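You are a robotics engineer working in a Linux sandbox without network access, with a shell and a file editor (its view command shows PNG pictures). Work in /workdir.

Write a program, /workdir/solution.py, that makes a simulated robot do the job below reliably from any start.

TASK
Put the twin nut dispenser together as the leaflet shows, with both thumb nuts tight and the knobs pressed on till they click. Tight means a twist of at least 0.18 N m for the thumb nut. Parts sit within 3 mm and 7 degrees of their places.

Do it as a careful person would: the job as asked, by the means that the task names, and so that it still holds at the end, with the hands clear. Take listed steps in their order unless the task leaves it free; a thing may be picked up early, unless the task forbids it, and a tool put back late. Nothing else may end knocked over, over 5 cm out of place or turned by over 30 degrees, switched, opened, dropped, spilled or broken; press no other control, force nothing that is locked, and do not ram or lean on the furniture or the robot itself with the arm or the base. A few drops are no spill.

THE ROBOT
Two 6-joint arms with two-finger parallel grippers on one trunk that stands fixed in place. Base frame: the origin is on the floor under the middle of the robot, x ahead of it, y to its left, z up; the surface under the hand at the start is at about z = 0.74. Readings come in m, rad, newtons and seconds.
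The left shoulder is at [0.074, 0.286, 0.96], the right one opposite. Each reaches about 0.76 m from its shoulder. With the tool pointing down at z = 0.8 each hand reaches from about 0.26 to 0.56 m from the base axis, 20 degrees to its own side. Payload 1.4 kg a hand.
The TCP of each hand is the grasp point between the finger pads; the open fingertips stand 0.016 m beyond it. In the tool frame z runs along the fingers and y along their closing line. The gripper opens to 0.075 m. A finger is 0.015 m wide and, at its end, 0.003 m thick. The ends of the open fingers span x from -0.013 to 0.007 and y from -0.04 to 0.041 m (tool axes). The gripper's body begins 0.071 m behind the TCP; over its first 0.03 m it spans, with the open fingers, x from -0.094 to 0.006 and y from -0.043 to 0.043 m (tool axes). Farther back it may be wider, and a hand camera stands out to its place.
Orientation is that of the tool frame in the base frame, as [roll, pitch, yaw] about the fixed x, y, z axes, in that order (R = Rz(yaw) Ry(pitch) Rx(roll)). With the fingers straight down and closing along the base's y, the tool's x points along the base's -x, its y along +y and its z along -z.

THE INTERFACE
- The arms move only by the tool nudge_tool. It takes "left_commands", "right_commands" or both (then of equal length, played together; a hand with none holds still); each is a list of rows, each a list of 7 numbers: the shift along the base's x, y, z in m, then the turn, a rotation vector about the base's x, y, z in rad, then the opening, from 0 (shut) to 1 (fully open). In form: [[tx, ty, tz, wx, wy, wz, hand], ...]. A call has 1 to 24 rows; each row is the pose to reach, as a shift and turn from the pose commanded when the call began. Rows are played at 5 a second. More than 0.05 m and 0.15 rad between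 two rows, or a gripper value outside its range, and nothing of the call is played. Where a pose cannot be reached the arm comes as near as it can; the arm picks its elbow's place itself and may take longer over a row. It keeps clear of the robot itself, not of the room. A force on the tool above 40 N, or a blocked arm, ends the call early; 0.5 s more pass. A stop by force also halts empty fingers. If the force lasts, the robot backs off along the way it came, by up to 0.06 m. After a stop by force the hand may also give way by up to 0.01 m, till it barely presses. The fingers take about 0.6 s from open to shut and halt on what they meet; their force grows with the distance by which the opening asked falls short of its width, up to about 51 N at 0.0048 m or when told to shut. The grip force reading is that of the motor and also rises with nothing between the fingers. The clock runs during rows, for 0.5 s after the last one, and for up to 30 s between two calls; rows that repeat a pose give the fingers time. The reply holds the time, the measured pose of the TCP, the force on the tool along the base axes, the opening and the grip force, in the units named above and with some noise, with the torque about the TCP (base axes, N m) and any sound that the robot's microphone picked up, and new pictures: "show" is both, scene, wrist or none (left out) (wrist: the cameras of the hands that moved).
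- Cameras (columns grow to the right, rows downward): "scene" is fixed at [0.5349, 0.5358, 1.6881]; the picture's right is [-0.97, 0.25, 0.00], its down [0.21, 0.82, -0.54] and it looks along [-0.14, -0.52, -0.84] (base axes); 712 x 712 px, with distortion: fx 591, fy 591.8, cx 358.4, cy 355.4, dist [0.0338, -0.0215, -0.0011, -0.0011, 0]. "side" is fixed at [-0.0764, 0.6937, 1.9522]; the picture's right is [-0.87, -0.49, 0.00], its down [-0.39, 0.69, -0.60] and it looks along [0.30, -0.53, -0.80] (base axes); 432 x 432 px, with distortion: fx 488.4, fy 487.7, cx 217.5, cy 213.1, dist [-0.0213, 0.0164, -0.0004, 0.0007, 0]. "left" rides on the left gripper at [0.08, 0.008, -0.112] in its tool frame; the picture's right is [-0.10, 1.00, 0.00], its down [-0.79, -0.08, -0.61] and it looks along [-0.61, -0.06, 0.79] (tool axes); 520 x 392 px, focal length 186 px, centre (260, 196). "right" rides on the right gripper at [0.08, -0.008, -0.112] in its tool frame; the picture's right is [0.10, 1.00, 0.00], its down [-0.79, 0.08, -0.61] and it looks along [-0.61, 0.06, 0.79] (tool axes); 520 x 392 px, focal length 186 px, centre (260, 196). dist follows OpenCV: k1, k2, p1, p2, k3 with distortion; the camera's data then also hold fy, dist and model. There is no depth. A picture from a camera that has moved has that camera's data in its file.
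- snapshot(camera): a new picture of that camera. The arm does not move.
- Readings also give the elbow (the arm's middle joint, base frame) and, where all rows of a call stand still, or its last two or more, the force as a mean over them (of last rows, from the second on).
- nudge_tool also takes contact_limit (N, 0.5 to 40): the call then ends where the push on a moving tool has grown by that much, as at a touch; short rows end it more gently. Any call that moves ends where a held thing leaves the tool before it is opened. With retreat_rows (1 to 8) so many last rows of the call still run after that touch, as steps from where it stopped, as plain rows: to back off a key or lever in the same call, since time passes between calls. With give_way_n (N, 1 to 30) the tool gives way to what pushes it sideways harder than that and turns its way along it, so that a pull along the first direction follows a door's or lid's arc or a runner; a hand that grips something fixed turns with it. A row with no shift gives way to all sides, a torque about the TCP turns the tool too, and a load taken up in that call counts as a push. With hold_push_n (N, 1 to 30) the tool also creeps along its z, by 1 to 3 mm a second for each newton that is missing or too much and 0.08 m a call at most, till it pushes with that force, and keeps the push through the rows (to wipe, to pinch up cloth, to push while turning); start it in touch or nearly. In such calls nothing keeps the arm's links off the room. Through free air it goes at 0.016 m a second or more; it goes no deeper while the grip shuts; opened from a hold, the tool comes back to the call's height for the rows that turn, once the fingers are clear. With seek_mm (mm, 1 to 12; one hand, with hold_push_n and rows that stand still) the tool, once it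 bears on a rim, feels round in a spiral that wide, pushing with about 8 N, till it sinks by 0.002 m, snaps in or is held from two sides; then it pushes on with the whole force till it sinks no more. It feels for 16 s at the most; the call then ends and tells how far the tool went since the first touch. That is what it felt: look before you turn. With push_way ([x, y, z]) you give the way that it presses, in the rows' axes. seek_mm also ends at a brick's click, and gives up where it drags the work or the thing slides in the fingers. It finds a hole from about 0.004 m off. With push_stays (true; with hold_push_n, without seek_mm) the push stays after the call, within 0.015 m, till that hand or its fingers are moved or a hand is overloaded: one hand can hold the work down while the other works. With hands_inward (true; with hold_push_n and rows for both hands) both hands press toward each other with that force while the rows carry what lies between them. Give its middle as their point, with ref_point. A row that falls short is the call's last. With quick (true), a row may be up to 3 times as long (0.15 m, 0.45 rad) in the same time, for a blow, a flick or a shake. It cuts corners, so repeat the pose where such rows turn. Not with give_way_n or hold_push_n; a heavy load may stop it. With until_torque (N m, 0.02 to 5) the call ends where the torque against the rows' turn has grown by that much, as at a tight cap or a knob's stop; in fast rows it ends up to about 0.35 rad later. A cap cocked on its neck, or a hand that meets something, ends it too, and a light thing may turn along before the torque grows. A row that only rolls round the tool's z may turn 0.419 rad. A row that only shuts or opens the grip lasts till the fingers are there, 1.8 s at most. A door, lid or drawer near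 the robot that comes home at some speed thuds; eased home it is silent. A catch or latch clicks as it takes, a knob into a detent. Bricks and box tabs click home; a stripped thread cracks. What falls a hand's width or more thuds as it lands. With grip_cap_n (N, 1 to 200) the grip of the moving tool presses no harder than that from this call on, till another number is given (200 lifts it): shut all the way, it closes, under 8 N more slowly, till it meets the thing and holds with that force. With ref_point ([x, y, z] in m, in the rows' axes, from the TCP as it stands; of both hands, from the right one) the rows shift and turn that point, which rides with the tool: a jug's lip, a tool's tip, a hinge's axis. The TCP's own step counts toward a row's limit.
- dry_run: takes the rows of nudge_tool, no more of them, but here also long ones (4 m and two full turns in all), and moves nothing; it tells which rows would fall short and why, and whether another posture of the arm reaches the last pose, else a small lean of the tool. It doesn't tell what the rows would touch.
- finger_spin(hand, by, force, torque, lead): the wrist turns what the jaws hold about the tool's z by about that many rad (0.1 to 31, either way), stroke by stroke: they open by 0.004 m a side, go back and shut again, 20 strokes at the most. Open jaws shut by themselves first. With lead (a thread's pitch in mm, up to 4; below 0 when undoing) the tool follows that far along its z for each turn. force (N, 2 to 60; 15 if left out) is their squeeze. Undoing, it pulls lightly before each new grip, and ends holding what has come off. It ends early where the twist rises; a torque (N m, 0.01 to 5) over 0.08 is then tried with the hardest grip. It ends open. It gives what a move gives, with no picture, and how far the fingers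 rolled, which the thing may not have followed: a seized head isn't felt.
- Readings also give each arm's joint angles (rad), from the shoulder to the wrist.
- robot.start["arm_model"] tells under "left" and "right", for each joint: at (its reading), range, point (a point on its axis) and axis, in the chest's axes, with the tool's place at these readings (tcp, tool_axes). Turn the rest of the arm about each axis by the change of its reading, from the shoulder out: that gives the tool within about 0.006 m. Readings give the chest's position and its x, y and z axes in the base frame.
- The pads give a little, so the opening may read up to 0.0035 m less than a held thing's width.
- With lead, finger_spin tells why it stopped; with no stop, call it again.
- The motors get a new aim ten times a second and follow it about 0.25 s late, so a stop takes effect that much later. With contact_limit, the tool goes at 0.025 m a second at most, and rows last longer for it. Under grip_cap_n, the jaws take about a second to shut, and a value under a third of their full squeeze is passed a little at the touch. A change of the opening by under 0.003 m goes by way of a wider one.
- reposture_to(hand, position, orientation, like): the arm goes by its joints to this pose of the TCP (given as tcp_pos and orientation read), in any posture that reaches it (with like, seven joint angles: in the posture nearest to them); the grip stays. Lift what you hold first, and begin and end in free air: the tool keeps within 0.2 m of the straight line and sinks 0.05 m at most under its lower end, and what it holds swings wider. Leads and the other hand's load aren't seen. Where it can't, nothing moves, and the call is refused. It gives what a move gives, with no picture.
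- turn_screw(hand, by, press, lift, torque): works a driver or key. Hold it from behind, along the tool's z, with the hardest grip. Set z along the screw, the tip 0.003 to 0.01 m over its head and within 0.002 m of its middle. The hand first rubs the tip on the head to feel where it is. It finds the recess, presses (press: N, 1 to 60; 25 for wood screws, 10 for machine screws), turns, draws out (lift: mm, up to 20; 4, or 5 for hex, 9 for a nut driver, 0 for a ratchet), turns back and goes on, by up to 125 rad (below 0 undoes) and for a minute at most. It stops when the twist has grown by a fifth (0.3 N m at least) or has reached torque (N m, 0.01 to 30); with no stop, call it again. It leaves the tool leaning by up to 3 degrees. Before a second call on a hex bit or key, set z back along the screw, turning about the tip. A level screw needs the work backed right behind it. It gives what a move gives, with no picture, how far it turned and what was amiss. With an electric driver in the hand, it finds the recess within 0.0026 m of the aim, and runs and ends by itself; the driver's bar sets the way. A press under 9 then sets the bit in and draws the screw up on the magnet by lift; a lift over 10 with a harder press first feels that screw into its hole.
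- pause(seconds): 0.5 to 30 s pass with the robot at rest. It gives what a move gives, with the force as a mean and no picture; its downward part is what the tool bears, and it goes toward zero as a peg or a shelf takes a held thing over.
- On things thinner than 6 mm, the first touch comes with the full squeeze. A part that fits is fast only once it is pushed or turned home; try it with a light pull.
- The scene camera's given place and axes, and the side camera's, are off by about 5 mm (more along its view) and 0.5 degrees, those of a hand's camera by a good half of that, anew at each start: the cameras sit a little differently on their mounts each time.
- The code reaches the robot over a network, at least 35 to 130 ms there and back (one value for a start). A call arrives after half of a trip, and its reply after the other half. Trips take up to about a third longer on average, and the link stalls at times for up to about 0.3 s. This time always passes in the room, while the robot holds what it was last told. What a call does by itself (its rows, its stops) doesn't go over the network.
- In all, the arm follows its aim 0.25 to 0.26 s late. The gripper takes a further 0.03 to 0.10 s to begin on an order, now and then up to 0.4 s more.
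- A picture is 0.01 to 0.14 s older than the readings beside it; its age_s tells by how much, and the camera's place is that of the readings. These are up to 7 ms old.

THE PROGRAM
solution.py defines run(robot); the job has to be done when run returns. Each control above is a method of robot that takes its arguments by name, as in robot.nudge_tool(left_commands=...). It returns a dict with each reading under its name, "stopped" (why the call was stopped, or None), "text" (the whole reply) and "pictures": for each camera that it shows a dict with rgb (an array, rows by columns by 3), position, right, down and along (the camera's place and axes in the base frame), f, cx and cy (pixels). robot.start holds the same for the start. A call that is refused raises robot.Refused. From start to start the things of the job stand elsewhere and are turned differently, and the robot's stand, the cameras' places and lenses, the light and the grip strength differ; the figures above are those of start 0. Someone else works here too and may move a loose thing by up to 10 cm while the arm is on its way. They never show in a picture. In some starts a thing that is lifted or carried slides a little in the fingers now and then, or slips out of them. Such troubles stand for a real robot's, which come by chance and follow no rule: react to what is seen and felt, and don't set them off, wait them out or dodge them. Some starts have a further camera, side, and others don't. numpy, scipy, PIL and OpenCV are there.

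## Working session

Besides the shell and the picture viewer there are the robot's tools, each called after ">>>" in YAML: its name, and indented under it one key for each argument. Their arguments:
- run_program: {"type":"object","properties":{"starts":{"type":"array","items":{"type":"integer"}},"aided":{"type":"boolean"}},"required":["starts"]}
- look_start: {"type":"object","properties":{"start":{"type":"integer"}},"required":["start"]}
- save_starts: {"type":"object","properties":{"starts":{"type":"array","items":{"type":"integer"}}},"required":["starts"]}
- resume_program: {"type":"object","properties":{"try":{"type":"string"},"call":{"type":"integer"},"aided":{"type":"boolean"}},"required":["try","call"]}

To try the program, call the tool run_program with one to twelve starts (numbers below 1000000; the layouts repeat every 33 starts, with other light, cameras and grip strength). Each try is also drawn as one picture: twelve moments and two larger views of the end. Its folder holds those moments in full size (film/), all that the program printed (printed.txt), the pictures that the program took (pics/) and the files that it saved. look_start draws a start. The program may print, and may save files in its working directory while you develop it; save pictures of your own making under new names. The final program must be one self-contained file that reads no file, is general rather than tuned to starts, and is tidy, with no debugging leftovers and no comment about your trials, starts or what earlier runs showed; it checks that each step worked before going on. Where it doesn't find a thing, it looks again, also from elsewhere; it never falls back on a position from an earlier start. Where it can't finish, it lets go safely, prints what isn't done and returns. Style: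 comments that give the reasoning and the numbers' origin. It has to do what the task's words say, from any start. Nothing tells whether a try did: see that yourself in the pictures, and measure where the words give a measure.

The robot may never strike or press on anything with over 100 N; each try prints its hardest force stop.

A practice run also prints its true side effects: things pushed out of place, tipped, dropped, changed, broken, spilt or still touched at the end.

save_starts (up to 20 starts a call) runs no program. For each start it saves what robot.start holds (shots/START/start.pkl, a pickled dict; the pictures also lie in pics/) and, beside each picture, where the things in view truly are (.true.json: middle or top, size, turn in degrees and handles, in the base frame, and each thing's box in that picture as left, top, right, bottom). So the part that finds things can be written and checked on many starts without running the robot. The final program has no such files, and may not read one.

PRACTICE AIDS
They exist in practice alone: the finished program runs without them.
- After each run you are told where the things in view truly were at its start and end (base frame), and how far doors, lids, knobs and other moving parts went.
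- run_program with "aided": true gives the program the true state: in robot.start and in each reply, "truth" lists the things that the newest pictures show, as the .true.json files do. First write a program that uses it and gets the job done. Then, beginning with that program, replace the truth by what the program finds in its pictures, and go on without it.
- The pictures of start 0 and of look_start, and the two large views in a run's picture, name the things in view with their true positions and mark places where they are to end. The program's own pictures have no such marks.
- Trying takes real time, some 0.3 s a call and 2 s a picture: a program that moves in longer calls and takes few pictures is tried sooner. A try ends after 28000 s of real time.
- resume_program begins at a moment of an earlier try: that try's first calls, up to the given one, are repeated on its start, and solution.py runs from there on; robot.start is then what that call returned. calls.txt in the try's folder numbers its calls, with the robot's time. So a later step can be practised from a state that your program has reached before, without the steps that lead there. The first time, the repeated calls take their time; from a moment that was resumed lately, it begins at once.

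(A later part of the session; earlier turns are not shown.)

```bash
cd /workdir; cat src/10_geom.py src/20_parts.py
```

```text
import cv2
import numpy as np
from scipy.spatial.transform import Rotation

MM = 0.001
DEG = np.pi / 180
EX, EY, EZ = np.eye(3)


# ------------------------------------------------------------------ rigid motions

def rot(vector):
    return cv2.Rodrigues(np.asarray(vector, float).reshape(3, 1))[0]


def rotvec(matrix):
    return Rotation.from_matrix(matrix).as_rotvec()


def frame(p=(0, 0, 0), R=None):
    T = np.eye(4)
    T[:3, 3] = p
    if R is not None:
        T[:3, :3] = R
    return T


def turned(vector):
    return frame(R=rot(vector))


def at(x, y, z):
    return frame(np.array([x, y, z]) * MM)


def planar(x, y, z, yaw):
    return frame((x, y, z), rot(yaw * EZ))


def inverse(T):
    return frame(-T[:3, :3].T @ T[:3, 3], T[:3, :3].T)


def apply(T, points):
    """The points moved by T, which may be a stack of poses."""
    points = np.asarray(points, float)
    shift = T[..., :3, 3] if points.ndim == 1 else T[..., None, :3, 3]
    return points @ np.swapaxes(T[..., :3, :3], -1, -2) + shift


def hinge(axis, angle, place=(0, 0, 0)):
    """Poses at a place, turned about axis 0, 1 or 2 by each of the angles."""
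    i, j = (axis + 1) % 3, (axis + 2) % 3
    T = np.tile(frame(place), np.shape(angle) + (1, 1))
    T[..., i, i] = T[..., j, j] = np.cos(angle)
    T[..., j, i] = np.sin(angle)
    T[..., i, j] = -T[..., j, i]
    return T


def adjoint(T):
    """Takes a small step (shift, turn) in T's own axes to the same motion about the outer origin."""
    A = np.kron(np.eye(2), T[:3, :3])
    A[:3, 3:] = np.cross(T[:3, 3], T[:3, :3].T).T
    return A


def stepped(step):
    return frame(step[:3], rot(step[3:]))


def step_of(T):
    return np.r_[T[:3, 3], rotvec(T[:3, :3])]


def shifted(T, shift):
    return frame(shift) @ T


def nudged(T, step):
    """T shifted by step[:3] and turned about its own origin by step[3:], both in the outer axes."""
    return frame(T[:3, 3] + step[:3], rot(step[3:]) @ T[:3, :3])


def difference(A, B):
    """The step that nudges B onto A."""
    return np.r_[A[:3, 3] - B[:3, 3], rotvec(A[:3, :3] @ B[:3, :3].T)]


def yaw_of(T):
    return np.arctan2(T[1, 0], T[0, 0])


def wrap(angle, period=2 * np.pi):
    return (angle + period / 2) % period - period / 2


def norm(v):
    return float(np.linalg.norm(v))


def ramp(x, zero, one):
    return np.clip((x - zero) / (one - zero), 0, 1)


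def spread(shift, turn):
    """Six standard deviations from millimetres and degrees, each one number or three."""
    return np.r_[np.broadcast_to(shift, 3) * MM, np.broadcast_to(turn, 3) * DEG]


# ------------------------------------------------------------------ meshes (given in mm)

def circle(r, z, x=0, y=0, n=24):
    a = (np.arange(n) / n - 1 / 8) * 2 * np.pi
    return np.c_[x + r * np.cos(a), y + r * np.sin(a), np.full(n, z)]


def rectangle(w, d, z, x=0, y=0, n=4):
    corners = np.array([[1, -1], [1, 1], [-1, 1], [-1, -1], [1, -1]]) * [w / 2, d / 2] + [x, y]
    t = np.arange(n) * 4 / n
    return np.c_[np.interp(t, range(5), corners[:, 0]), np.interp(t, range(5), corners[:, 1]), np.full(n, z)]


def loft(stuff, *rings, tube=False):
    """A solid skinned over rings that run up its outside (and, for a tube, down its inside)."""
    n, m = len(rings[0]), len(rings)
    faces = []
    for k in range(m if tube else m - 1):
        a, b = k * n, (k + 1) % m * n
        for i in range(n):
            j = (i + 1) % n
            faces += [(a + i, a + j, b + j), (a + i, b + j, b + i)]
    if not tube:
        top = (m - 1) * n
        for i in range(1, n - 1):
            faces += [(0, i + 1, i), (top, top + i, top + i + 1)]
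    return np.vstack(rings), np.array(faces), stuff


def block(stuff, x0, x1, y0, y1, z0, z1):
    return loft(stuff, *[rectangle(x1 - x0, y1 - y0, z, (x0 + x1) / 2, (y0 + y1) / 2) for z in (z0, z1)])


def lathe(stuff, profile, x=0, n=24, tube=False):
    return loft(stuff, *[circle(r, z, x, n=n) for r, z in profile], tube=tube)


def stack(stuff, profile, x=0, y=0, tube=False):
    return loft(stuff, *[rectangle(w, d, z, x, y) for w, d, z in profile], tube=tube)


def placed(solid, T):
    return apply(T, solid[0]), solid[1], solid[2]


class Mesh:
    """A union of solids, with the edges that can show in a picture."""

    def __init__(self, *solids):
        starts = np.cumsum([0] + [len(s[0]) for s in solids])
        self.points = np.vstack([s[0] for s in solids]) * MM
        self.faces = np.vstack([s[1] + k for s, k in zip(solids, starts)])
        self.stuff = np.concatenate([np.full(len(s[1]), s[2]) for s in solids])
        a, b, c = self.points[self.faces].transpose(1, 0, 2)
        self.normals = np.cross(b - a, c - a)
        self.normals /= np.linalg.norm(self.normals, axis=1, keepdims=True) + 1e-18
        sides = {}
        for f, (i, j, k) in enumerate(self.faces.tolist()):
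            for pair in (i, j), (j, k), (k, i):
                sides.setdefault((min(pair), max(pair)), []).append(f)
        edges = np.array([(*pair, *fs) for pair, fs in sides.items() if len(fs) == 2])
        bend = np.einsum("ij,ij->i", self.normals[edges[:, 2]], self.normals[edges[:, 3]])
        self.edges = edges[bend < 0.9995]
        # Gentler bends are facets of a round surface: they show only as its outline.
        self.sharp = bend[bend < 0.9995] < np.cos(24 * DEG)
        self.low, self.high = self.points.min(0), self.points.max(0)


# ------------------------------------------------------------------ the kit
# Sizes are in mm, measured by fitting these models to pictures of the kit. Each part's axes are those that it
# has in the finished dispenser, seen from the front: x to the right, y to the back, z up from its underside.

TABLE = 0.74
# VAGUE hides what is behind it but has no edges that could be trusted.
NOTHING, VAGUE, BLACK, ORANGE, METAL, WHITE, BLUE, RED, GREEN, CLEAR, WOOD = range(11)
ALONG_X = frame(R=np.array([EZ, EX, EY]))
ALONG_Y = turned(-90 * DEG * EX)
STUD, STATION = 118, 48
DECK, POST_TOP, PLATE_TOP, STUD_TOP = 16, 88, 98, 110


def stand_solids():
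    yield stack(BLACK, [(270, 113, 4), (270, 113, DECK - 1.5), (267, 110, DECK)], 0, -11.5)
    for s in -1, 1:
        yield stack(ORANGE, [(22, 72, DECK), (22, 52, POST_TOP)], s * STUD)
        yield lathe(METAL, [(3, POST_TOP), (3, STUD_TOP - 1), (2, STUD_TOP)], s * STUD, n=16)
        yield lathe(BLACK, [(27.5, DECK), (27.5, 23), (23.7, 23), (23.7, DECK)], s * STATION, tube=True)
        yield stack(BLACK, [(60, 11, DECK), (60, 11, 26), (57, 6.6, 26), (57, 6.6, DECK)], s * STATION, -57, True)


def plate_solids():
    for s in -1, 1:
        yield loft(METAL, *[rectangle(85, 54, z, s * 42.5) for z in (0, 10)],
                   *[rectangle(33.6, 33.6, z, s * STATION) for z in (10, 0)], tube=True)
        yield loft(METAL, *[rectangle(46, 54, z, s * 108, n=16) for z in (0, 10)],
                   *[circle(3.8, z, s * STUD, n=16) for z in (10, 0)], tube=True)


def housing_solids():
    yield stack(BLACK, [(30, 30, 0), (30, 30, 23), (58, 48, 23), (58, 48, 36)])
    yield block(VAGUE, -25, 25, -20, 20, 36, 37)
    wall = [(-29, 61), (-27.6, 63), (-7.8, 63), (-4.5, 57), (-4.49, 45.6)]
    wall += [(-x, z) for x, z in wall[::-1]]
    for s in -1, 1:
        yield placed(loft(BLACK, *[rectangle(4, z - 36, x, s * 22, (z + 36) / 2) for x, z in wall]), ALONG_X)
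        yield loft(BLACK, rectangle(4, 40, 36, s * 27), rectangle(4, 40, 61, s * 27), rectangle(2.6, 40, 63, s * 26.3))


def wheel_solids():
    """The wheel's origin is on its shaft, in the middle of the vanes."""
    solids = [lathe(WHITE, [(4, -45), (4, -18.5)], n=16), lathe(WHITE, [(4, 18.5), (4, 27)], n=16)]
    solids += [placed(block(BLUE, -20, 20, -1, 1, -18.5, 18.5), turned(k * 60 * DEG * EZ)) for k in range(3)]
    return [placed(solid, ALONG_Y) for solid in solids]


def lid_solids(colour):
    return [stack(colour, [(76, 46, 0), (76, 46, 8), (88, 57, 8), (88, 57, 11.5), (34, 12, 11.5), (34, 12, 27)])]


class Kind:
    """A part's shape, and the boxes (x0, x1, y0, y1, z0, z1) that the robot keeps clear of.

    period is the turn about z after which it looks the same (0: it is round); rest is the height of its origin
    where it lies on the table."""

    def __init__(self, name, solids, boxes=None, period=360, rest=0):
        self.name, self.mesh, self.period, self.rest = name, Mesh(*solids), period * DEG, rest * MM
        self.boxes = np.array(boxes).reshape(-1, 3, 2) * MM if boxes else np.c_[self.mesh.low, self.mesh.high][None]
        self.middle = (self.mesh.low + self.mesh.high) / 2
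        self.radius = norm(self.mesh.high - self.mesh.low) / 2


STAND = Kind("stand", stand_solids(), [
    (-135, 135, -68, 45, 0, 16), (-78, 78, -63, 28, 16, 26), (107, 129, -36, 36, 16, 52), (-129, -107, -36, 36, 16, 52),
    (107, 129, -31, 31, 52, 88), (-129, -107, -31, 31, 52, 88), (115, 121, -3, 3, 88, 110), (-121, -115, -3, 3, 88, 110)])
PLATE = Kind("bridge plate", plate_solids(), period=180)
CUP = Kind("cup", [lathe(WHITE, [(22, 0), (27.1, 42), (25, 42), (20, 4)], n=32)], period=0)
NUT = Kind("thumb nut", [lathe(BLACK, [(10.5, 0), (12.7, 2.5), (12.7, 13.5), (10.5, 16), (3, 16), (3, 0)], tube=True)],
           period=0)
HOUSING = Kind("housing", housing_solids(), [
    (-15, 15, -15, 15, 0, 23), (-29, 29, -24, 24, 23, 40), (-29, -25, -24, 24, 40, 63), (25, 29, -24, 24, 40, 63),
    (-29, 29, -24, -20, 40, 63), (-29, 29, 20, 24, 40, 63)], 180)
WHEEL = Kind("paddle wheel", wheel_solids(), [(-20, 20, -19, 19, -18, 18), (-4, 4, -45, 27, -4, 4)], rest=17.8)
KNOB = Kind("knob", [lathe(ORANGE, [(12.8, 0), (14.7, 2), (14.7, 16), (12.8, 18)])], period=0)
HOPPER = Kind("hopper", [stack(CLEAR, [(65, 55.3, 0), (65, 55.3, 7.5), (85.6, 55.3, 38.6), (85.6, 55.3, 108),
                                       (80.6, 50.3, 108)])],
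              [(-33, 33, -28, 28, 0, 10), (-38, 38, -28, 28, 10, 24), (-43, 43, -28, 28, 24, 108)], 180)
LID_BOXES = [(-38, 38, -23, 23, 0, 8), (-44, 44, -28.5, 28.5, 8, 12), (-17, 17, -6, 6, 12, 27)]
RED_LID = Kind("red lid", lid_solids(RED), LID_BOXES, 180)
GREEN_LID = Kind("green lid", lid_solids(GREEN), LID_BOXES, 180)
RED_TICKET = Kind("red ticket", [block(RED, -27, 27, -2, 2, 0, 42)], rest=8)
GREEN_TICKET = Kind("green ticket", [block(GREEN, -27, 27, -2, 2, 0, 42)], rest=8)
RACK = Kind("ticket rack", [block(WOOD, -80, 80, -18, -3.5, 0, 18), block(WOOD, -80, 80, 3.5, 18, 0, 18)], period=180)
```

```bash
cd /workdir; cat src/25_arm.py
```

```text
# ------------------------------------------------------------------ what is known, and how well

class Node:
    """Something with a pose that the pictures can correct. Its errors fill one slot of the shared covariance."""

    slot = slice(0, 0)

    def motion(self):
        """How the node moves (about the base's origin) with each of the estimated errors."""
        J = self.parent.motion() if self.parent else np.zeros((6, Belief.SIZE))
        J[:, self.slot] += adjoint(self.pose())[:, :self.slot.stop - self.slot.start]
        return J

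    def __init__(self, local, parent=None):
        self.local, self.parent = local, parent

    def pose(self):
        return self.parent.pose() @ self.local if self.parent else self.local

    def correct(self, step):
        self.local = self.local @ stepped(step)

    def root(self):
        return self.parent.root() if self.parent else self


class Body(Node):
    def __init__(self, kind, local, parent=None):
        super().__init__(local, parent)
        self.kind = kind

    def middle(self):
        return apply(self.pose(), self.kind.middle)

    def shape(self):
        return self.kind.mesh, self.pose()


class Belief:
    """One Kalman filter over the arms' errors, the cameras' mounts and the parts' poses."""

    SIZE = 200

    def __init__(self):
        self.P = np.zeros((self.SIZE, self.SIZE))
        self.nodes = []

    def add(self, node, sd):
        taken = {n.slot.start: n.slot.stop for n in self.nodes}
        start = 0
        while start in taken:
            start = taken[start]
        node.slot = slice(start, start + len(sd))
        self.nodes.append(node)
        self.forget(node, sd)
        return node

    def forget(self, node, sd):
        self.P[node.slot], self.P[:, node.slot] = 0, 0
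        self.loosen(node, sd)

    def loosen(self, node, sd):
        self.P[node.slot, node.slot] += np.diag(np.square(sd))

    def correct(self, change):
        for node in self.nodes:
            node.correct(change[node.slot])

    def attach(self, body, parent):
        """From now on the body moves with this parent (None: the table)."""
        pose = body.pose()
        F = np.eye(self.SIZE)
        F[body.slot] = adjoint(inverse(pose)) @ (body.motion() - (parent.motion() if parent else 0))
        self.P = F @ self.P @ F.T
        body.parent, body.local = parent, inverse(parent.pose()) @ pose if parent else pose

    def impose(self, body, step, sd):
        """Takes in that the body lies this step (own axes) from its estimate; sd is infinite where that is unknown."""
        H = np.zeros((self.SIZE, self.SIZE))
        H[body.slot, body.slot] = np.diag(1 / np.square(sd))
        self.P = self.narrowed(H)
        self.correct(self.P[:, body.slot] @ (step / np.square(sd)))

    def narrowed(self, information):
        P = np.linalg.solve(np.eye(self.SIZE) + self.P @ information, self.P)
        return (P + P.T) / 2


# ------------------------------------------------------------------ the arms
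# Lengths and joint ranges are those of robot.start["arm_model"]; the left arm mirrors the right.

LIMITS = np.array([[-2.583, 3.019], [-1.536, 2.059], [0.035, 3.054], [-1.536, 1.536], [0.035, 3.107], [-2.059, 2.059]])
UPPER, FORE, CRANK, WRIST = 0.264, 0.245, 0.06, 0.074
DOWN = turned(np.pi * EY)
FLANGE = at(-44, 0, -166.3) @ DOWN
OPEN = 0.075
# How far each joint's command has to lead (rad) before friction lets the joint follow.
BAND = np.array([7, 20, 12, 12, 10, 8]) * 1e-3
# A finger as the hand's camera shows it, in mm: z, x of its far edge, y of its inner and outer face.
FIN = [(-66, -85, 3.5, 26.5), (-50, -63, 3, 24), (-25, -42, 2, 14.3), (-12, -29, 1, 7.7), (-4, -21, 0.3, 6.2),
       (6, -13, 0.1, 4.1), (14.4, -4, 0, 2.5)]
FINGERS = [Kind("finger", [loft(BLACK, *[rectangle(6.2 - x, y1 - y0, z, (6.2 + x) / 2, s * (y0 + y1) / 2)
                                         for z, x, y0, y1 in FIN]),
                           block(VAGUE, -96, 9, *sorted((0, s * 32)), -82, -62)]) for s in (1, -1)]
# Boxes round the upper arm, forearm, wrist and hand, to tell what they hide in a picture.
HIDING = {1: Mesh(block(VAGUE, -50, 50, -55, 55, -50, 310)), 2: Mesh(block(VAGUE, -50, 290, -48, 48, -20, 110)),
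          3: Mesh(block(VAGUE, -50, 105, -50, 50, -115, 45)),
          5: Mesh(block(VAGUE, -96, 10, -48, 48, -108, -66), block(VAGUE, -84, -4, -40, 40, -175, -100))}
CAMERA_CASE = Mesh(block(VAGUE, 0, 102, -26, 26, -145, -92))
# Balls (x, y, z, radius) that fill the same links and one finger, to keep them clear of the room.
BALLS = {
    1: [(0, 0, z, 50) for z in (0, 90, 180, 264)],
    2: [(x, 0, 60, 42) for x in (60, 120, 180, 245)],
    3: [(0, 0, -50, 42), (62, 0, -74, 42)],
    5: [(x, y, -87, 17) for x in (-10, -44, -78) for y in (-28, 0, 28)]
    + [(-44, 0, -122, 36), (-44, 0, -160, 36), (84, 0, -117, 22), (50, 0, -125, 12), (20, 0, -130, 12)]}
FIN_BALLS = np.array([(x, (y0 + y1) / 2, z, (y1 - y0) / 2) for z, far, y0, y1 in [*FIN, (-38, -53, 2.5, 19)]
                      for x in np.linspace(far + (y1 - y0) / 2, 6.2 - (y1 - y0) / 2, 3)]) * MM


def links(side, q):
    """Frames of the six links for joint angles q (or a stack of them); the last is the tool's."""
    q = np.moveaxis(q, -1, 0)
    frames = [hinge(2, side * q[0], (0.06, -0.3 * side, 0.96))]
    for joint in (hinge(1, q[1], (0.02, 0, 0)), hinge(1, q[2] - np.pi / 2, (0, 0, UPPER)),
                  hinge(1, q[3] - np.pi / 2, (FORE, 0, CRANK)), hinge(0, side * (np.pi / 2 - q[4]), (0, 0, -WRIST)),
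                  hinge(2, -side * q[5]) @ FLANGE):
        frames.append(frames[-1] @ joint)
    return frames


def angles(side, T):
    """Joint angles for tool poses T, and the length that the arm has to spare (below 0: out of reach)."""
    T = T @ inverse(FLANGE)
    x, y, z = np.moveaxis(T[..., :3, 3] - (0.06, -0.3 * side, 0.96), -1, 0)
    azimuth = np.arctan2(y, x)
    T = hinge(2, -azimuth) @ T
    pitch, lean = np.arctan2(T[..., 0, 2], T[..., 2, 2]), -np.arcsin(np.clip(T[..., 1, 2], -1, 1))
    T = hinge(0, -lean) @ hinge(1, -pitch) @ T
    out, up = np.hypot(x, y) + WRIST * np.sin(pitch) - 0.02, z + WRIST * np.cos(pitch)
    far, fore = np.hypot(out, up), np.hypot(FORE, CRANK)
    shoulder = np.arctan2(out, up) - np.arccos(np.clip((UPPER ** 2 + far ** 2 - fore ** 2) / (2 * UPPER * far), -1, 1))
    elbow = np.arccos(np.clip((far ** 2 - UPPER ** 2 - fore ** 2) / (2 * UPPER * fore), -1, 1)) + np.arctan2(CRANK, FORE)
    q = [side * azimuth, shoulder, elbow, wrap(pitch - shoulder - elbow + np.pi), np.pi / 2 - side * lean,
         -side * np.arctan2(T[..., 1, 0], T[..., 0, 0])]
    return np.stack(q, -1), UPPER + fore - far


def levers(q):
    """How strongly the arm's weight bends the shoulder, elbow and wrist."""
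    fore = q[..., 1] + q[..., 2] - np.pi / 2
    hand = -0.12 * np.sin(fore + q[..., 3] - np.pi / 2)
    reach = FORE * np.cos(fore) + CRANK * np.sin(fore)
    zero = np.zeros_like(hand)
    return np.stack([zero, UPPER * np.sin(q[..., 1]) + 0.6 * reach + 0.3 * hand, reach + 0.6 * hand, hand, zero, zero], -1)


class Arm(Node):
    """Where an arm truly is for its readings: its foot, its joints' zeros and their bending are estimated,
    and a last small error at the tool (the wobble) that fades as the arm moves on."""

    PRIOR = np.r_[spread(10, 0.8), np.array([2, 2, 2, 3.5, 2.5, 2.5]) * DEG, [0.06] * 3, np.zeros(6)]
    WOBBLE = spread(0.9, 0.3)

    def __init__(self, name, reply):
        self.name, self.side = name, 1 if name == "right" else -1
        self.parent = self.held = self.camera = None
        self.foot = np.array([0.06, -0.3 * self.side, 0.96])
        self.errors = np.zeros(21)
        self.read(reply)
        self.command, self.opening = self.q.copy(), min(self.width, OPEN)
        # How far each joint hangs off its command and how far friction makes it trail, with their covariance.
        self.sag, self.band = np.zeros(6), BAND.copy()
        self.doubt = [np.eye(2) * (0.2 * band) ** 2 for band in BAND]

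    def read(self, reply):
        self.told = frame(reply[self.name + "_tcp_pos"],
                          Rotation.from_euler("xyz", reply[self.name + "_orientation"]).as_matrix())
        # The tool's pose is given with more digits than the joints' angles are.
        self.q = angles(self.side, self.told)[0]
        self.width = reply[self.name + "_width"]

    def correct(self, step):
        self.errors = self.errors + step

    def base(self):
        return shifted(stepped(self.errors[:6]), self.foot) @ frame(-self.foot)

    def bent(self, q):
        return self.errors[6:12] + levers(q) * np.r_[0, self.errors[12:15], 0, 0]

    def frames(self, q):
        base = self.base()
        frames = [base @ link for link in links(self.side, q + self.bent(q))]
        return frames[:5] + [frames[5] @ stepped(self.errors[15:])]

    def tool(self, q):
        return self.frames(q)[5]

    def pose(self):
        return self.tool(self.q)

    def solve(self, T):
        """The readings at which the tool truly is at T, and the reach to spare."""
        true, spare = angles(self.side, inverse(self.base()) @ T @ inverse(stepped(self.errors[15:])))
        return true - self.bent(true - self.bent(true)), spare

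    def screws(self, q):
        """The motion about the base's origin for a turn of each joint."""
        frames = self.frames(q)
        frames[5] = frames[5] @ inverse(FLANGE)
        signs = self.side, 1, 1, 1, -self.side, -self.side
        return np.array([s * adjoint(T)[:, 3 + axis] for T, axis, s in zip(frames, (2, 1, 1, 1, 0, 2), signs)]).T

    def motion(self):
        screws = self.screws(self.q)
        J = np.zeros((6, Belief.SIZE))
        J[:, self.slot] = np.c_[adjoint(frame(self.foot)), screws, (screws * levers(self.q))[:, 1:4], adjoint(self.pose())]
        return J

    def fingers(self):
        return [Body(kind, frame(s * self.width / 2 * EY), self) for kind, s in zip(FINGERS, (1, -1))]

    def shapes(self, own_camera):
        frames = self.frames(self.q)
        return ([(mesh, frames[k]) for k, mesh in HIDING.items()] + [finger.shape() for finger in self.fingers()]
                + [(CAMERA_CASE, frames[5])] * (not own_camera))

    def balls(self, q, width):
        """Centres and radii of the balls that fill the arm; the fingers' come last."""
        frames = self.frames(q)
        groups = [(frames[k], np.array(balls) * MM) for k, balls in BALLS.items()]
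        groups += [(frames[5], (FIN_BALLS + (0, width / 2, 0, 0)) * (1, s, 1, 1)) for s in (1, -1)]
        return (np.concatenate([apply(T, balls[:, :3]) for T, balls in groups], -2),
                np.concatenate([balls[:, 3] for _, balls in groups]))
```

```bash
cd /workdir; cat src/30_vision.py src/40_world.py
```

```text
# ------------------------------------------------------------------ pictures

class View:
    """One picture, freed of lens distortion, with the camera's pose T (x right, y down, z along)."""

    def __init__(self, picture):
        rgb = np.ascontiguousarray(picture["rgb"])
        self.f, self.c = float(picture["f"]), np.array([picture["cx"], picture["cy"]], float) - 0.5
        if "dist" in picture:
            K = np.array([[self.f, 0, self.c[0]], [0, self.f, self.c[1]], [0, 0, 1]])
            given = K.copy()
            given[1, 1] = picture["fy"]
            maps = cv2.initUndistortRectifyMap(given, np.array(picture["dist"], float), None, K,
                                               rgb.shape[1::-1], cv2.CV_32FC1)
            rgb = cv2.remap(rgb, *maps, cv2.INTER_CUBIC, borderMode=cv2.BORDER_REPLICATE)
        self.rgb = rgb
        self.size = np.array(rgb.shape[1::-1])
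        u, _, vt = np.linalg.svd(np.array([picture["right"], picture["down"], picture["along"]]).T)
        self.T = frame(picture["position"], u @ vt)
        # The power lifts the weak edges of the black parts.
        self.tone = cv2.GaussianBlur(255 * (rgb.astype(np.float32) / 255) ** 0.8, (0, 0), 0.6)
        self.blockers, self.looks, self.distances, self.near = [], {}, None, {}

    def pixels(self, local):
        return local[..., :2] / np.maximum(local[..., 2:], 1e-4) * self.f + self.c

    def project(self, points):
        return self.pixels(apply(inverse(self.T), points))

    def rays(self, pixels):
        return np.c_[(pixels - self.c) / self.f, np.ones(len(pixels))]

    def at_height(self, pixels, z):
        way = self.rays(np.atleast_2d(pixels)) @ self.T[:3, :3].T
        return self.T[:3, 3] + way * ((z - self.T[2, 3]) / np.minimum(way[:, 2], -1e-3))[:, None]

    def inside(self, pixels, margin=2):
        return np.all((pixels > margin) & (pixels < self.size - 1 - margin), axis=-1)

    def wood_colour(self):
        """The table's colour in this picture, or None if too little of it shows."""
        grid = np.mgrid[0:self.size[0]:4, 0:self.size[1]:4].reshape(2, -1).T
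        x, y, _ = self.at_height(grid, TABLE).T
        colours = self.rgb[grid[:, 1], grid[:, 0]].astype(float)
        r, g, b = colours.T
        wood = (x > 0.25) & (x < 0.7) & (abs(y) < 0.8) & (r > 1.16 * b) & (r > 0.97 * g) & (r < 1.25 * g) & (b > 55)
        return np.median(colours[wood], 0) if wood.sum() > 500 else None

    def classify(self, wood):
        """How much each pixel looks like each material. Measuring against the table's colour takes out
        the light and the camera's cast; grey things then lie at a = -0.12, b = 0.22."""
        colour = cv2.GaussianBlur(self.rgb.astype(np.float32), (0, 0), 0.7) + 8
        r, g, b = np.log(colour / (wood + 8).astype(np.float32)).transpose(2, 0, 1)
        a, b, light = r - g, b - g, (r + g + b) / 3
        looks = {RED: ramp(a, 0.15, 0.4) * ramp(b + 0.3 * a, -0.1, 0.1),
                 ORANGE: ramp(a, 0.12, 0.3) * ramp(b + 0.3 * a, 0, -0.2),
                 GREEN: ramp(a, -0.2, -0.45) * ramp(b, 0.2, 0.05), BLUE: ramp(a, -0.2, -0.35) * ramp(b, 0.32, 0.48)}
        plain = 1 - np.minimum(sum(looks.values()), 1)
        grey = ramp(b - a, 0.08, 0.22)
        looks[BLACK] = plain * ramp(light + 0.35 * (1 - grey), -0.4, -0.8)
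        looks[WHITE] = looks[METAL] = looks[CLEAR] = plain * grey * ramp(light, -1.1, -0.7)
        looks[WOOD] = plain * (1 - grey) * ramp(light, -1.4, -1.0)
        self.looks = looks

    def nearness(self, sigma):
        """For eight directions, how near each pixel is to an edge that runs that way,
        less what the clutter around it would give by chance."""
        if self.distances is None:
            smooth = cv2.GaussianBlur(self.tone, (0, 0), 0.6)
            grey = smooth.mean(2, keepdims=True)
            channels = np.concatenate([grey, 1.4 * (smooth - grey)], axis=2)
            gx, gy = (cv2.Sobel(channels, cv2.CV_32F, *order) for order in ((1, 0), (0, 1)))
            xx, yy, xy = (np.einsum("ijk,ijk->ij", u, v) for u, v in ((gx, gx), (gy, gy), (gx, gy)))
            angle, size = 0.5 * np.arctan2(2 * xy, xx - yy), np.sqrt(xx + yy)
            edges = cv2.Canny((size * np.cos(angle)).astype(np.int16), (size * np.sin(angle)).astype(np.int16),
                              30, 50, L2gradient=True) > 0
            self.distances = []
            for k in range(8):
                free = np.ones(edges.shape, np.uint8)
                free[edges] = abs(wrap(angle[edges] - k * np.pi / 8, np.pi)) > 0.3
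                self.distances.append(np.minimum(cv2.distanceTransform(free, cv2.DIST_L2, 3) * 8, 255).astype(np.uint8))
        if sigma not in self.near:
            table = np.exp(-0.5 * (np.arange(256) / 8 / sigma) ** 2).astype(np.float32)
            maps = [cv2.LUT(d, table) for d in self.distances]
            self.near[sigma] = np.array([m - 0.7 * cv2.blur(m, (31, 31)) for m in maps])
        return self.near[sigma]


def read(image, pixels):
    """Bilinear lookup at pixels of shape (rows, columns, 2)."""
    return cv2.remap(image, pixels.astype(np.float32), None, cv2.INTER_LINEAR, borderMode=cv2.BORDER_REPLICATE)


def cast(view, shapes, pixels):
    """Depth, normal and material of the nearest opaque surface behind each pixel, and which shape it is."""
    rays = view.rays(pixels).astype(np.float32)
    near = np.zeros(len(rays), np.float32)
    normals, stuff, owner = np.zeros((len(rays), 3)), np.full(len(rays), NOTHING), np.full(len(rays), -1)
    to_camera = inverse(view.T)
    for index, (mesh, T) in enumerate(shapes):
        T = to_camera @ T
        points = apply(T, mesh.points)
        chosen = np.arange(len(rays))
        if points[:, 2].min() > 0.005:
            spots = view.pixels(points)
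            chosen = np.flatnonzero(np.all((pixels >= spots.min(0)) & (pixels <= spots.max(0)), axis=1))
        if not len(chosen) or points[:, 2].max() < 0.005:
            continue
        a, b, c = points[mesh.faces].transpose(1, 0, 2)
        spans = np.cross(b, c), np.cross(c, a), np.cross(a, b)
        volume = np.einsum("ij,ij->i", a, spans[0])
        front = np.flatnonzero((volume < -1e-15) & (mesh.stuff != CLEAR))
        if not len(front):
            continue
        # A ray's weights on a triangle's corners are all positive where it hits; they sum to 1 / depth.
        w = [rays[chosen] @ (span[front] / volume[front, None]).T.astype(np.float32) for span in spans]
        nearness = (w[0] + w[1] + w[2]) * (np.minimum(np.minimum(w[0], w[1]), w[2]) > -1e-4)
        face = nearness.argmax(1)
        nearness = nearness[np.arange(len(face)), face]
        nearer = nearness > near[chosen]
        chosen, face = chosen[nearer], front[face[nearer]]
        near[chosen], owner[chosen] = nearness[nearer], index
        normals[chosen], stuff[chosen] = mesh.normals[face] @ T[:3, :3].T, mesh.stuff[face]
    return 1 / np.maximum(near, 0.01), normals, stuff, owner


class Outline:
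    """Points along the edges of one shape that a view should show, past the other shapes."""

    def __init__(self, view, mesh, pose, others=(), spacing=2.5):
        T = inverse(view.T) @ pose
        points = apply(T, mesh.points)
        a, b = points[mesh.edges[:, 0]], points[mesh.edges[:, 1]]
        facing = np.einsum("ikj,ij->ik", mesh.normals[mesh.edges[:, 2:]] @ T[:3, :3].T, a) < 0
        clear = mesh.stuff[mesh.edges[:, 2]] == CLEAR
        shown = (facing[:, 0] != facing[:, 1]) | (mesh.sharp & (facing[:, 0] | clear))
        shown = np.flatnonzero(shown & (np.minimum(a[:, 2], b[:, 2]) > 0.004))
        length = np.minimum(np.linalg.norm(view.pixels(a[shown]) - view.pixels(b[shown]), axis=1), 600)
        count = np.maximum(np.round(length / spacing), length > 0.8).astype(int)
        edge = np.repeat(shown, count)
        t = (np.arange(len(edge)) - np.repeat(np.cumsum(count) - count, count) + 0.5) / np.repeat(count, count)
        t = t * a[edge, 2] / (t * a[edge, 2] + (1 - t) * b[edge, 2])
        start, end = mesh.points[mesh.edges[edge, 0]], mesh.points[mesh.edges[edge, 1]]
        self.own = start + t[:, None] * (end - start)
        self.way = (end - start) / np.linalg.norm(end - start, axis=1, keepdims=True)
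        self.length, self.clear = np.repeat(length / np.maximum(count, 1), count), clear[edge]
        self.update(view, pose)
        self.keep(view.inside(self.pixel))
        # Look just beside each point: the edge shows if nothing is in front and its two sides differ.
        beside = np.vstack([self.pixel - 0.4 * self.normal, self.pixel + 0.4 * self.normal])
        depth, normal, stuff, owner = cast(view, [(mesh, pose), *others, *view.blockers], beside)
        depth, normal, owner = depth.reshape(2, -1), normal.reshape(2, -1, 3), owner.reshape(2, -1)
        self.sides = stuff.reshape(2, -1).T
        z = self.local[:, 2]
        slack = 0.3 * MM + 2.0 * z / view.f
        free = (depth.min(0) > z - 2.5 * slack) & (depth.max(0) > z - slack) & np.all(self.sides != VAGUE, axis=1)
        hit = view.rays(beside).reshape(2, -1, 3) * depth[..., None]
        differ = (((normal[0] * normal[1]).sum(1) < 0.93) | (abs(((hit[0] - hit[1]) * normal[0]).sum(1)) > MM)
                  | (self.sides[:, 0] != self.sides[:, 1]) | self.clear)
        # On the shape's rim: +1 where the normal points out of it, -1 where it points in.
        self.outward = (owner[0] == 0).astype(float) - (owner[1] == 0)
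        self.plain = (self.sides[:, 0] != self.sides[:, 1]) | self.clear
        self.keep(free & differ)

    def keep(self, chosen):
        for name, value in vars(self).items():
            setattr(self, name, value[chosen])

    def update(self, view, pose):
        self.world = apply(pose, self.own)
        self.local = apply(inverse(view.T), self.world)
        self.pixel = view.pixels(self.local)
        way = self.way @ pose[:3, :3].T @ view.T[:3, :3]
        tangent = way[:, :2] * self.local[:, 2:] - self.local[:, :2] * way[:, 2:]
        self.normal = tangent[:, ::-1] * [-1, 1] / (np.linalg.norm(tangent, axis=1, keepdims=True) + 1e-12)

    def gradient(self, view, pivot):
        """How far each point moves along its normal, in pixels, for a rigid step about the pivot."""
        x, z = self.local[:, :2], self.local[:, 2:]
        G = np.c_[self.normal, -(self.normal * x).sum(1, keepdims=True) / z] * view.f / z @ view.T[:3, :3].T
        return np.c_[G, np.cross(self.world - pivot, G)]

    def match(self, view, sigma):
        """How far along its normal each point's edge is in the picture, and the belief in that."""
        reach = np.ceil(2.5 * sigma)
        s = np.arange(-reach - 2, reach + 2.01, 0.5)
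        line = self.pixel[:, None] + s[:, None] * self.normal[:, None]
        along = (self.normal[:, ::-1] * [-1, 1])[:, None]
        colour = sum(read(view.tone, line + k * along) for k in (-1, 0, 1)) / 3
        step = colour[:, 4:-2] - colour[:, 2:-4]
        grey = step.mean(2, keepdims=True)
        strength = np.sqrt(grey[..., 0] ** 2 + 2 * ((step - grey) ** 2).sum(2))
        left, mid, right = strength[:, :-2], strength[:, 1:-1], strength[:, 2:]
        place = s[4:-4] + 0.25 * np.clip((right - left) / np.maximum(2 * mid - left - right, 1e-6), -1, 1)
        quality = (mid > left) * (mid >= right) * mid ** 2 / (mid ** 2 + 7.0 ** 2) * (1 + np.minimum(mid, 60) / 60) / 2
        # The colours beside a step should be those of the model, and black is darker than what lies beside it.
        for stuff in set(self.sides.ravel()) - {NOTHING}:
            look = read(view.looks[stuff], line)
            for side, beside in enumerate((look[:, 1:-7], look[:, 7:-1])):
                quality *= np.where(self.sides[:, side, None] == stuff, 0.3 + 0.7 * ramp(beside, 0, 0.6), 1)
        lighter = np.diff((self.sides != BLACK).astype(int), axis=1)
        quality *= np.where(lighter * grey[:, 1:-1, 0] < -0.3 * mid, 0.1, 1)
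        weight = quality * np.exp(-0.5 * (place / sigma) ** 2)
        total = weight.sum(1)
        return (weight * place).sum(1) / (total + 1e-9), total / (total + 0.08)

    def rate(self, view, steps, pivot, sigma):
        """How well the points sit on the picture's edges after each rigid step about the pivot."""
        pick = slice(None, None, 1 + len(self.length) // 120)
        to_camera = view.T[:3, :3].T
        turns = (to_camera @ Rotation.from_rotvec(steps[:, 3:]).as_matrix()).astype(np.float32)
        local = (self.world[pick] - pivot).astype(np.float32) @ turns.transpose(0, 2, 1)
        local += ((pivot + steps[:, :3] - view.T[:3, 3]) @ to_camera.T)[:, None]
        pixel = np.clip(np.rint(view.pixels(local)), 0, view.size - 1).astype(int)
        direction = np.rint(np.arctan2(self.normal[pick, 1], self.normal[pick, 0]) / (np.pi / 8)).astype(int) % 8
        weight = (self.length * np.where(self.clear, 0.5, np.where(self.plain, 1, 0.4)))[pick] * pick.step
        return view.nearness(sigma)[direction, pixel[..., 1], pixel[..., 0]] @ weight


def anneal(score, covariance, sigmas, count=360):
    """Particle search, coarse to fine, for the step that scores best among those that the covariance allows."""
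    values, vectors = np.linalg.eigh(covariance)
    root = vectors * np.sqrt(np.maximum(values, 0))
    random = np.random.default_rng(0)
    z = random.standard_normal((3 * count, len(root)))
    z[0] = 0
    stride = 0.5
    for sigma in np.repeat(sigmas, 2):
        value = score(z @ root.T, sigma) - 1.5 * (z ** 2).sum(1)
        best = z[np.argsort(-value)[:count // 12]]
        z = np.repeat(best, 12, axis=0)
        z = np.vstack([best, z + stride * random.standard_normal(z.shape) * random.random((len(z), 1))])
        stride *= 0.75
    return best[0] @ root.T


class Fit:
    """Brings the belief into line with one picture. Afterwards, support[body] is the share of
    the body's outline that the picture shows, for those bodies of which enough should be in view."""

    GOOD = 0.5

    def __init__(self, belief, view, camera, bodies, others):
        self.belief, self.view, self.camera = belief, view, camera
        self.bodies, self.everything = bodies, [*bodies, *others]
        self.change, self.P, self.support = np.zeros(Belief.SIZE), belief.P, {}
        self.trace()
        self.search()
        self.refine((2, 1.4))
        self.trace()
        self.judge()
        for body in [b for b in self.outlines if self.support[b] < self.GOOD]:
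            del self.outlines[body]
        self.refine((1.2, 1))
        belief.P = self.P

    def trace(self):
        self.view.T = self.camera.pose()
        shapes = {body: body.shape() for body in self.everything}
        self.outlines = {}
        for body in self.bodies:
            outline = Outline(self.view, *shapes[body], [shape for b, shape in shapes.items() if b is not body])
            if outline.length[outline.plain].sum() > 25:
                self.outlines[body] = outline

    def relative(self, body, pivot):
        """The body's motion against the camera, about the pivot."""
        return adjoint(frame(-pivot)) @ (body.motion() - self.camera.motion())

    def blur(self, body, P):
        """The doubt about where the body's outline is in the picture, in pixels."""
        G = self.outlines[body].gradient(self.view, np.zeros(3)) @ self.relative(body, np.zeros(3))
        return np.sqrt(((G @ P) * G).sum(1).mean())

    def search(self):
        """Where the doubt is too wide for the edges to be followed, searches: first for the camera
        (with all that it does not carry), then for each body that is still in doubt."""
        view, found = self.view, {}
        apart = [b for b in self.outlines if b.root() is not self.camera.root()]
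        if apart and min(self.blur(b, self.P) for b in apart) > 1.5:
            pivot = view.T[:3, 3]
            spreads = [J @ self.P @ J.T for J in (self.relative(b, pivot) for b in apart)]
            step = anneal(lambda s, sigma: sum(self.outlines[b].rate(view, s, pivot, sigma) for b in apart),
                          min(spreads, key=np.trace), (6, 4, 2.5))
            for body in apart:
                shift = self.outlines[body].gradient(view, pivot) @ step
                found[body] = self.evidence(body, shift, np.ones(len(shift)), 3.0)
            self.solve(found.values())
            self.trace()
        for body in sorted(self.outlines, key=lambda b: -self.outlines[b].length.sum()):
            blur = self.blur(body, self.P)
            if blur > 1.5:
                outline, pivot = self.outlines[body], body.middle()
                J = self.relative(body, pivot)
                step = anneal(lambda s, sigma: outline.rate(view, s, pivot, sigma), J @ self.P @ J.T,
                              (6, 4, 2.5, 1.5) if blur > 4 else (2.5, 1.5), 180)
                shift = outline.gradient(view, pivot) @ step
                found[body] = self.evidence(body, shift, np.ones(len(shift)), 1.5)
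                self.solve(found.values())

    def evidence(self, body, shift, weight, slack):
        """What shifts of the body's outline say about the errors, as an information matrix and vector.

        Neighbouring points err together, so a floor is set under the doubt: slack pixels for the
        whole outline, and as much for its swelling, which blur and sharpening bring about."""
        outline, pivot = self.outlines[body], body.middle()
        G = np.c_[outline.gradient(self.view, pivot), outline.outward]
        weight = weight * outline.length / 2
        H, g = G.T @ (G * weight[:, None]), G.T @ (weight * shift)
        H[6, 6] += 1 / (1.5 * slack) ** 2
        H, g = H[:6, :6] - np.outer(H[:6, 6], H[6, :6]) / H[6, 6], g[:6] - H[:6, 6] * g[6] / H[6, 6]
        pixel = slack * norm(pivot - self.view.T[:3, 3]) / self.view.f + 0.1 * MM
        floor = np.repeat([pixel, pixel / body.kind.radius], 3) ** 2
        damp = np.linalg.inv(np.eye(6) + H * floor)
        J = self.relative(body, pivot)
        information = J.T @ damp @ H @ J
        return information, J.T @ damp @ g + information @ self.change

    def solve(self, evidence):
        self.P = self.belief.narrowed(sum((H for H, _ in evidence), np.zeros_like(self.P)))
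        change = self.P @ sum((g for _, g in evidence), np.zeros(Belief.SIZE))
        self.belief.correct(change - self.change)
        self.change = change
        self.view.T = self.camera.pose()
        for body, outline in self.outlines.items():
            outline.update(self.view, body.pose())

    def refine(self, sigmas):
        for sigma in sigmas:
            self.solve([self.evidence(body, *outline.match(self.view, sigma), 0.2)
                        for body, outline in self.outlines.items()])

    def judge(self):
        for body, outline in self.outlines.items():
            shift, belief = outline.match(self.view, 1.0)
            self.support[body] = np.average(ramp(belief, 0.2, 0.7) * (abs(shift) < 1.2),
                                            weights=outline.length * outline.plain)


# ------------------------------------------------------------------ the robot's picture of the room

class World:
    def __init__(self, start):
        self.belief = Belief()
        self.arms = {name: self.belief.add(Arm(name, start), Arm.PRIOR) for name in ("left", "right")}
        self.cameras, self.woods, self.bodies = {}, {}, []
        for arm in self.arms.values():
            self.drift(arm, np.inf)

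    def drift(self, arm, way):
        """After the tool has gone this way (m), less is known of its wobble."""
        kept = np.exp(-way / 0.15)
        slot = slice(arm.slot.start + 15, arm.slot.stop)
        P = self.belief.P
        P[slot] *= kept
        P[:, slot] *= kept
        P[slot, slot] += np.diag(Arm.WOBBLE ** 2 * (1 - kept ** 2))
        arm.errors[15:] *= kept

    def read(self, reply):
        for arm in self.arms.values():
            before = arm.told
            arm.read(reply)
            step = difference(arm.told, before)
            self.drift(arm, norm(step[:3]) + 0.2 * norm(step[3:]))

    def add(self, kind, pose, sd):
        body = self.belief.add(Body(kind, pose), sd)
        self.bodies.append(body)
        return body

    def view(self, name, picture):
        view, arm = View(picture), self.arms.get(name)
        if name not in self.cameras:
            # How far the cameras sit from their told places is given with the robot's description.
            mount = Node(inverse(arm.told) @ view.T, arm) if arm else Node(view.T)
            self.cameras[name] = self.belief.add(mount, spread(2.7, 0.3) if arm else spread((5, 5, 9), 0.5))
        view.T = self.cameras[name].pose()
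        view.blockers = [shape for other in self.arms.values() for shape in other.shapes(other is arm)]
        wood = view.wood_colour()
        if wood is not None:
            self.woods[name] = wood
        view.classify(self.woods.get(name, np.array([165, 153, 122])))
        return view

    def absorb(self, name, picture, chosen=None, fingers=False):
        """Fits the chosen bodies (or all) to a picture; gives the view and their support."""
        view = self.view(name, picture)
        shown = [b for b in self.bodies if self.in_view(view, b)]
        bodies = [b for b in shown if chosen is None or b in chosen]
        if fingers:
            meshes = [kind.mesh for kind in FINGERS]
            own = self.arms[name].fingers()
            view.blockers = [s for s in view.blockers if s[0] not in meshes or norm(s[1][:3, 3] - view.T[:3, 3]) > 0.17]
            bodies += own
        fit = Fit(self.belief, view, self.cameras[name], bodies, [b for b in shown if b not in bodies])
        return view, fit.support

    @staticmethod
    def in_view(view, body):
        local = apply(inverse(view.T), body.middle())
        size = view.f * body.kind.radius / max(local[2], 0.02)
        return local[2] > -body.kind.radius and size > 7 and view.inside(view.pixels(local), -1.5 * size - 15)
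```

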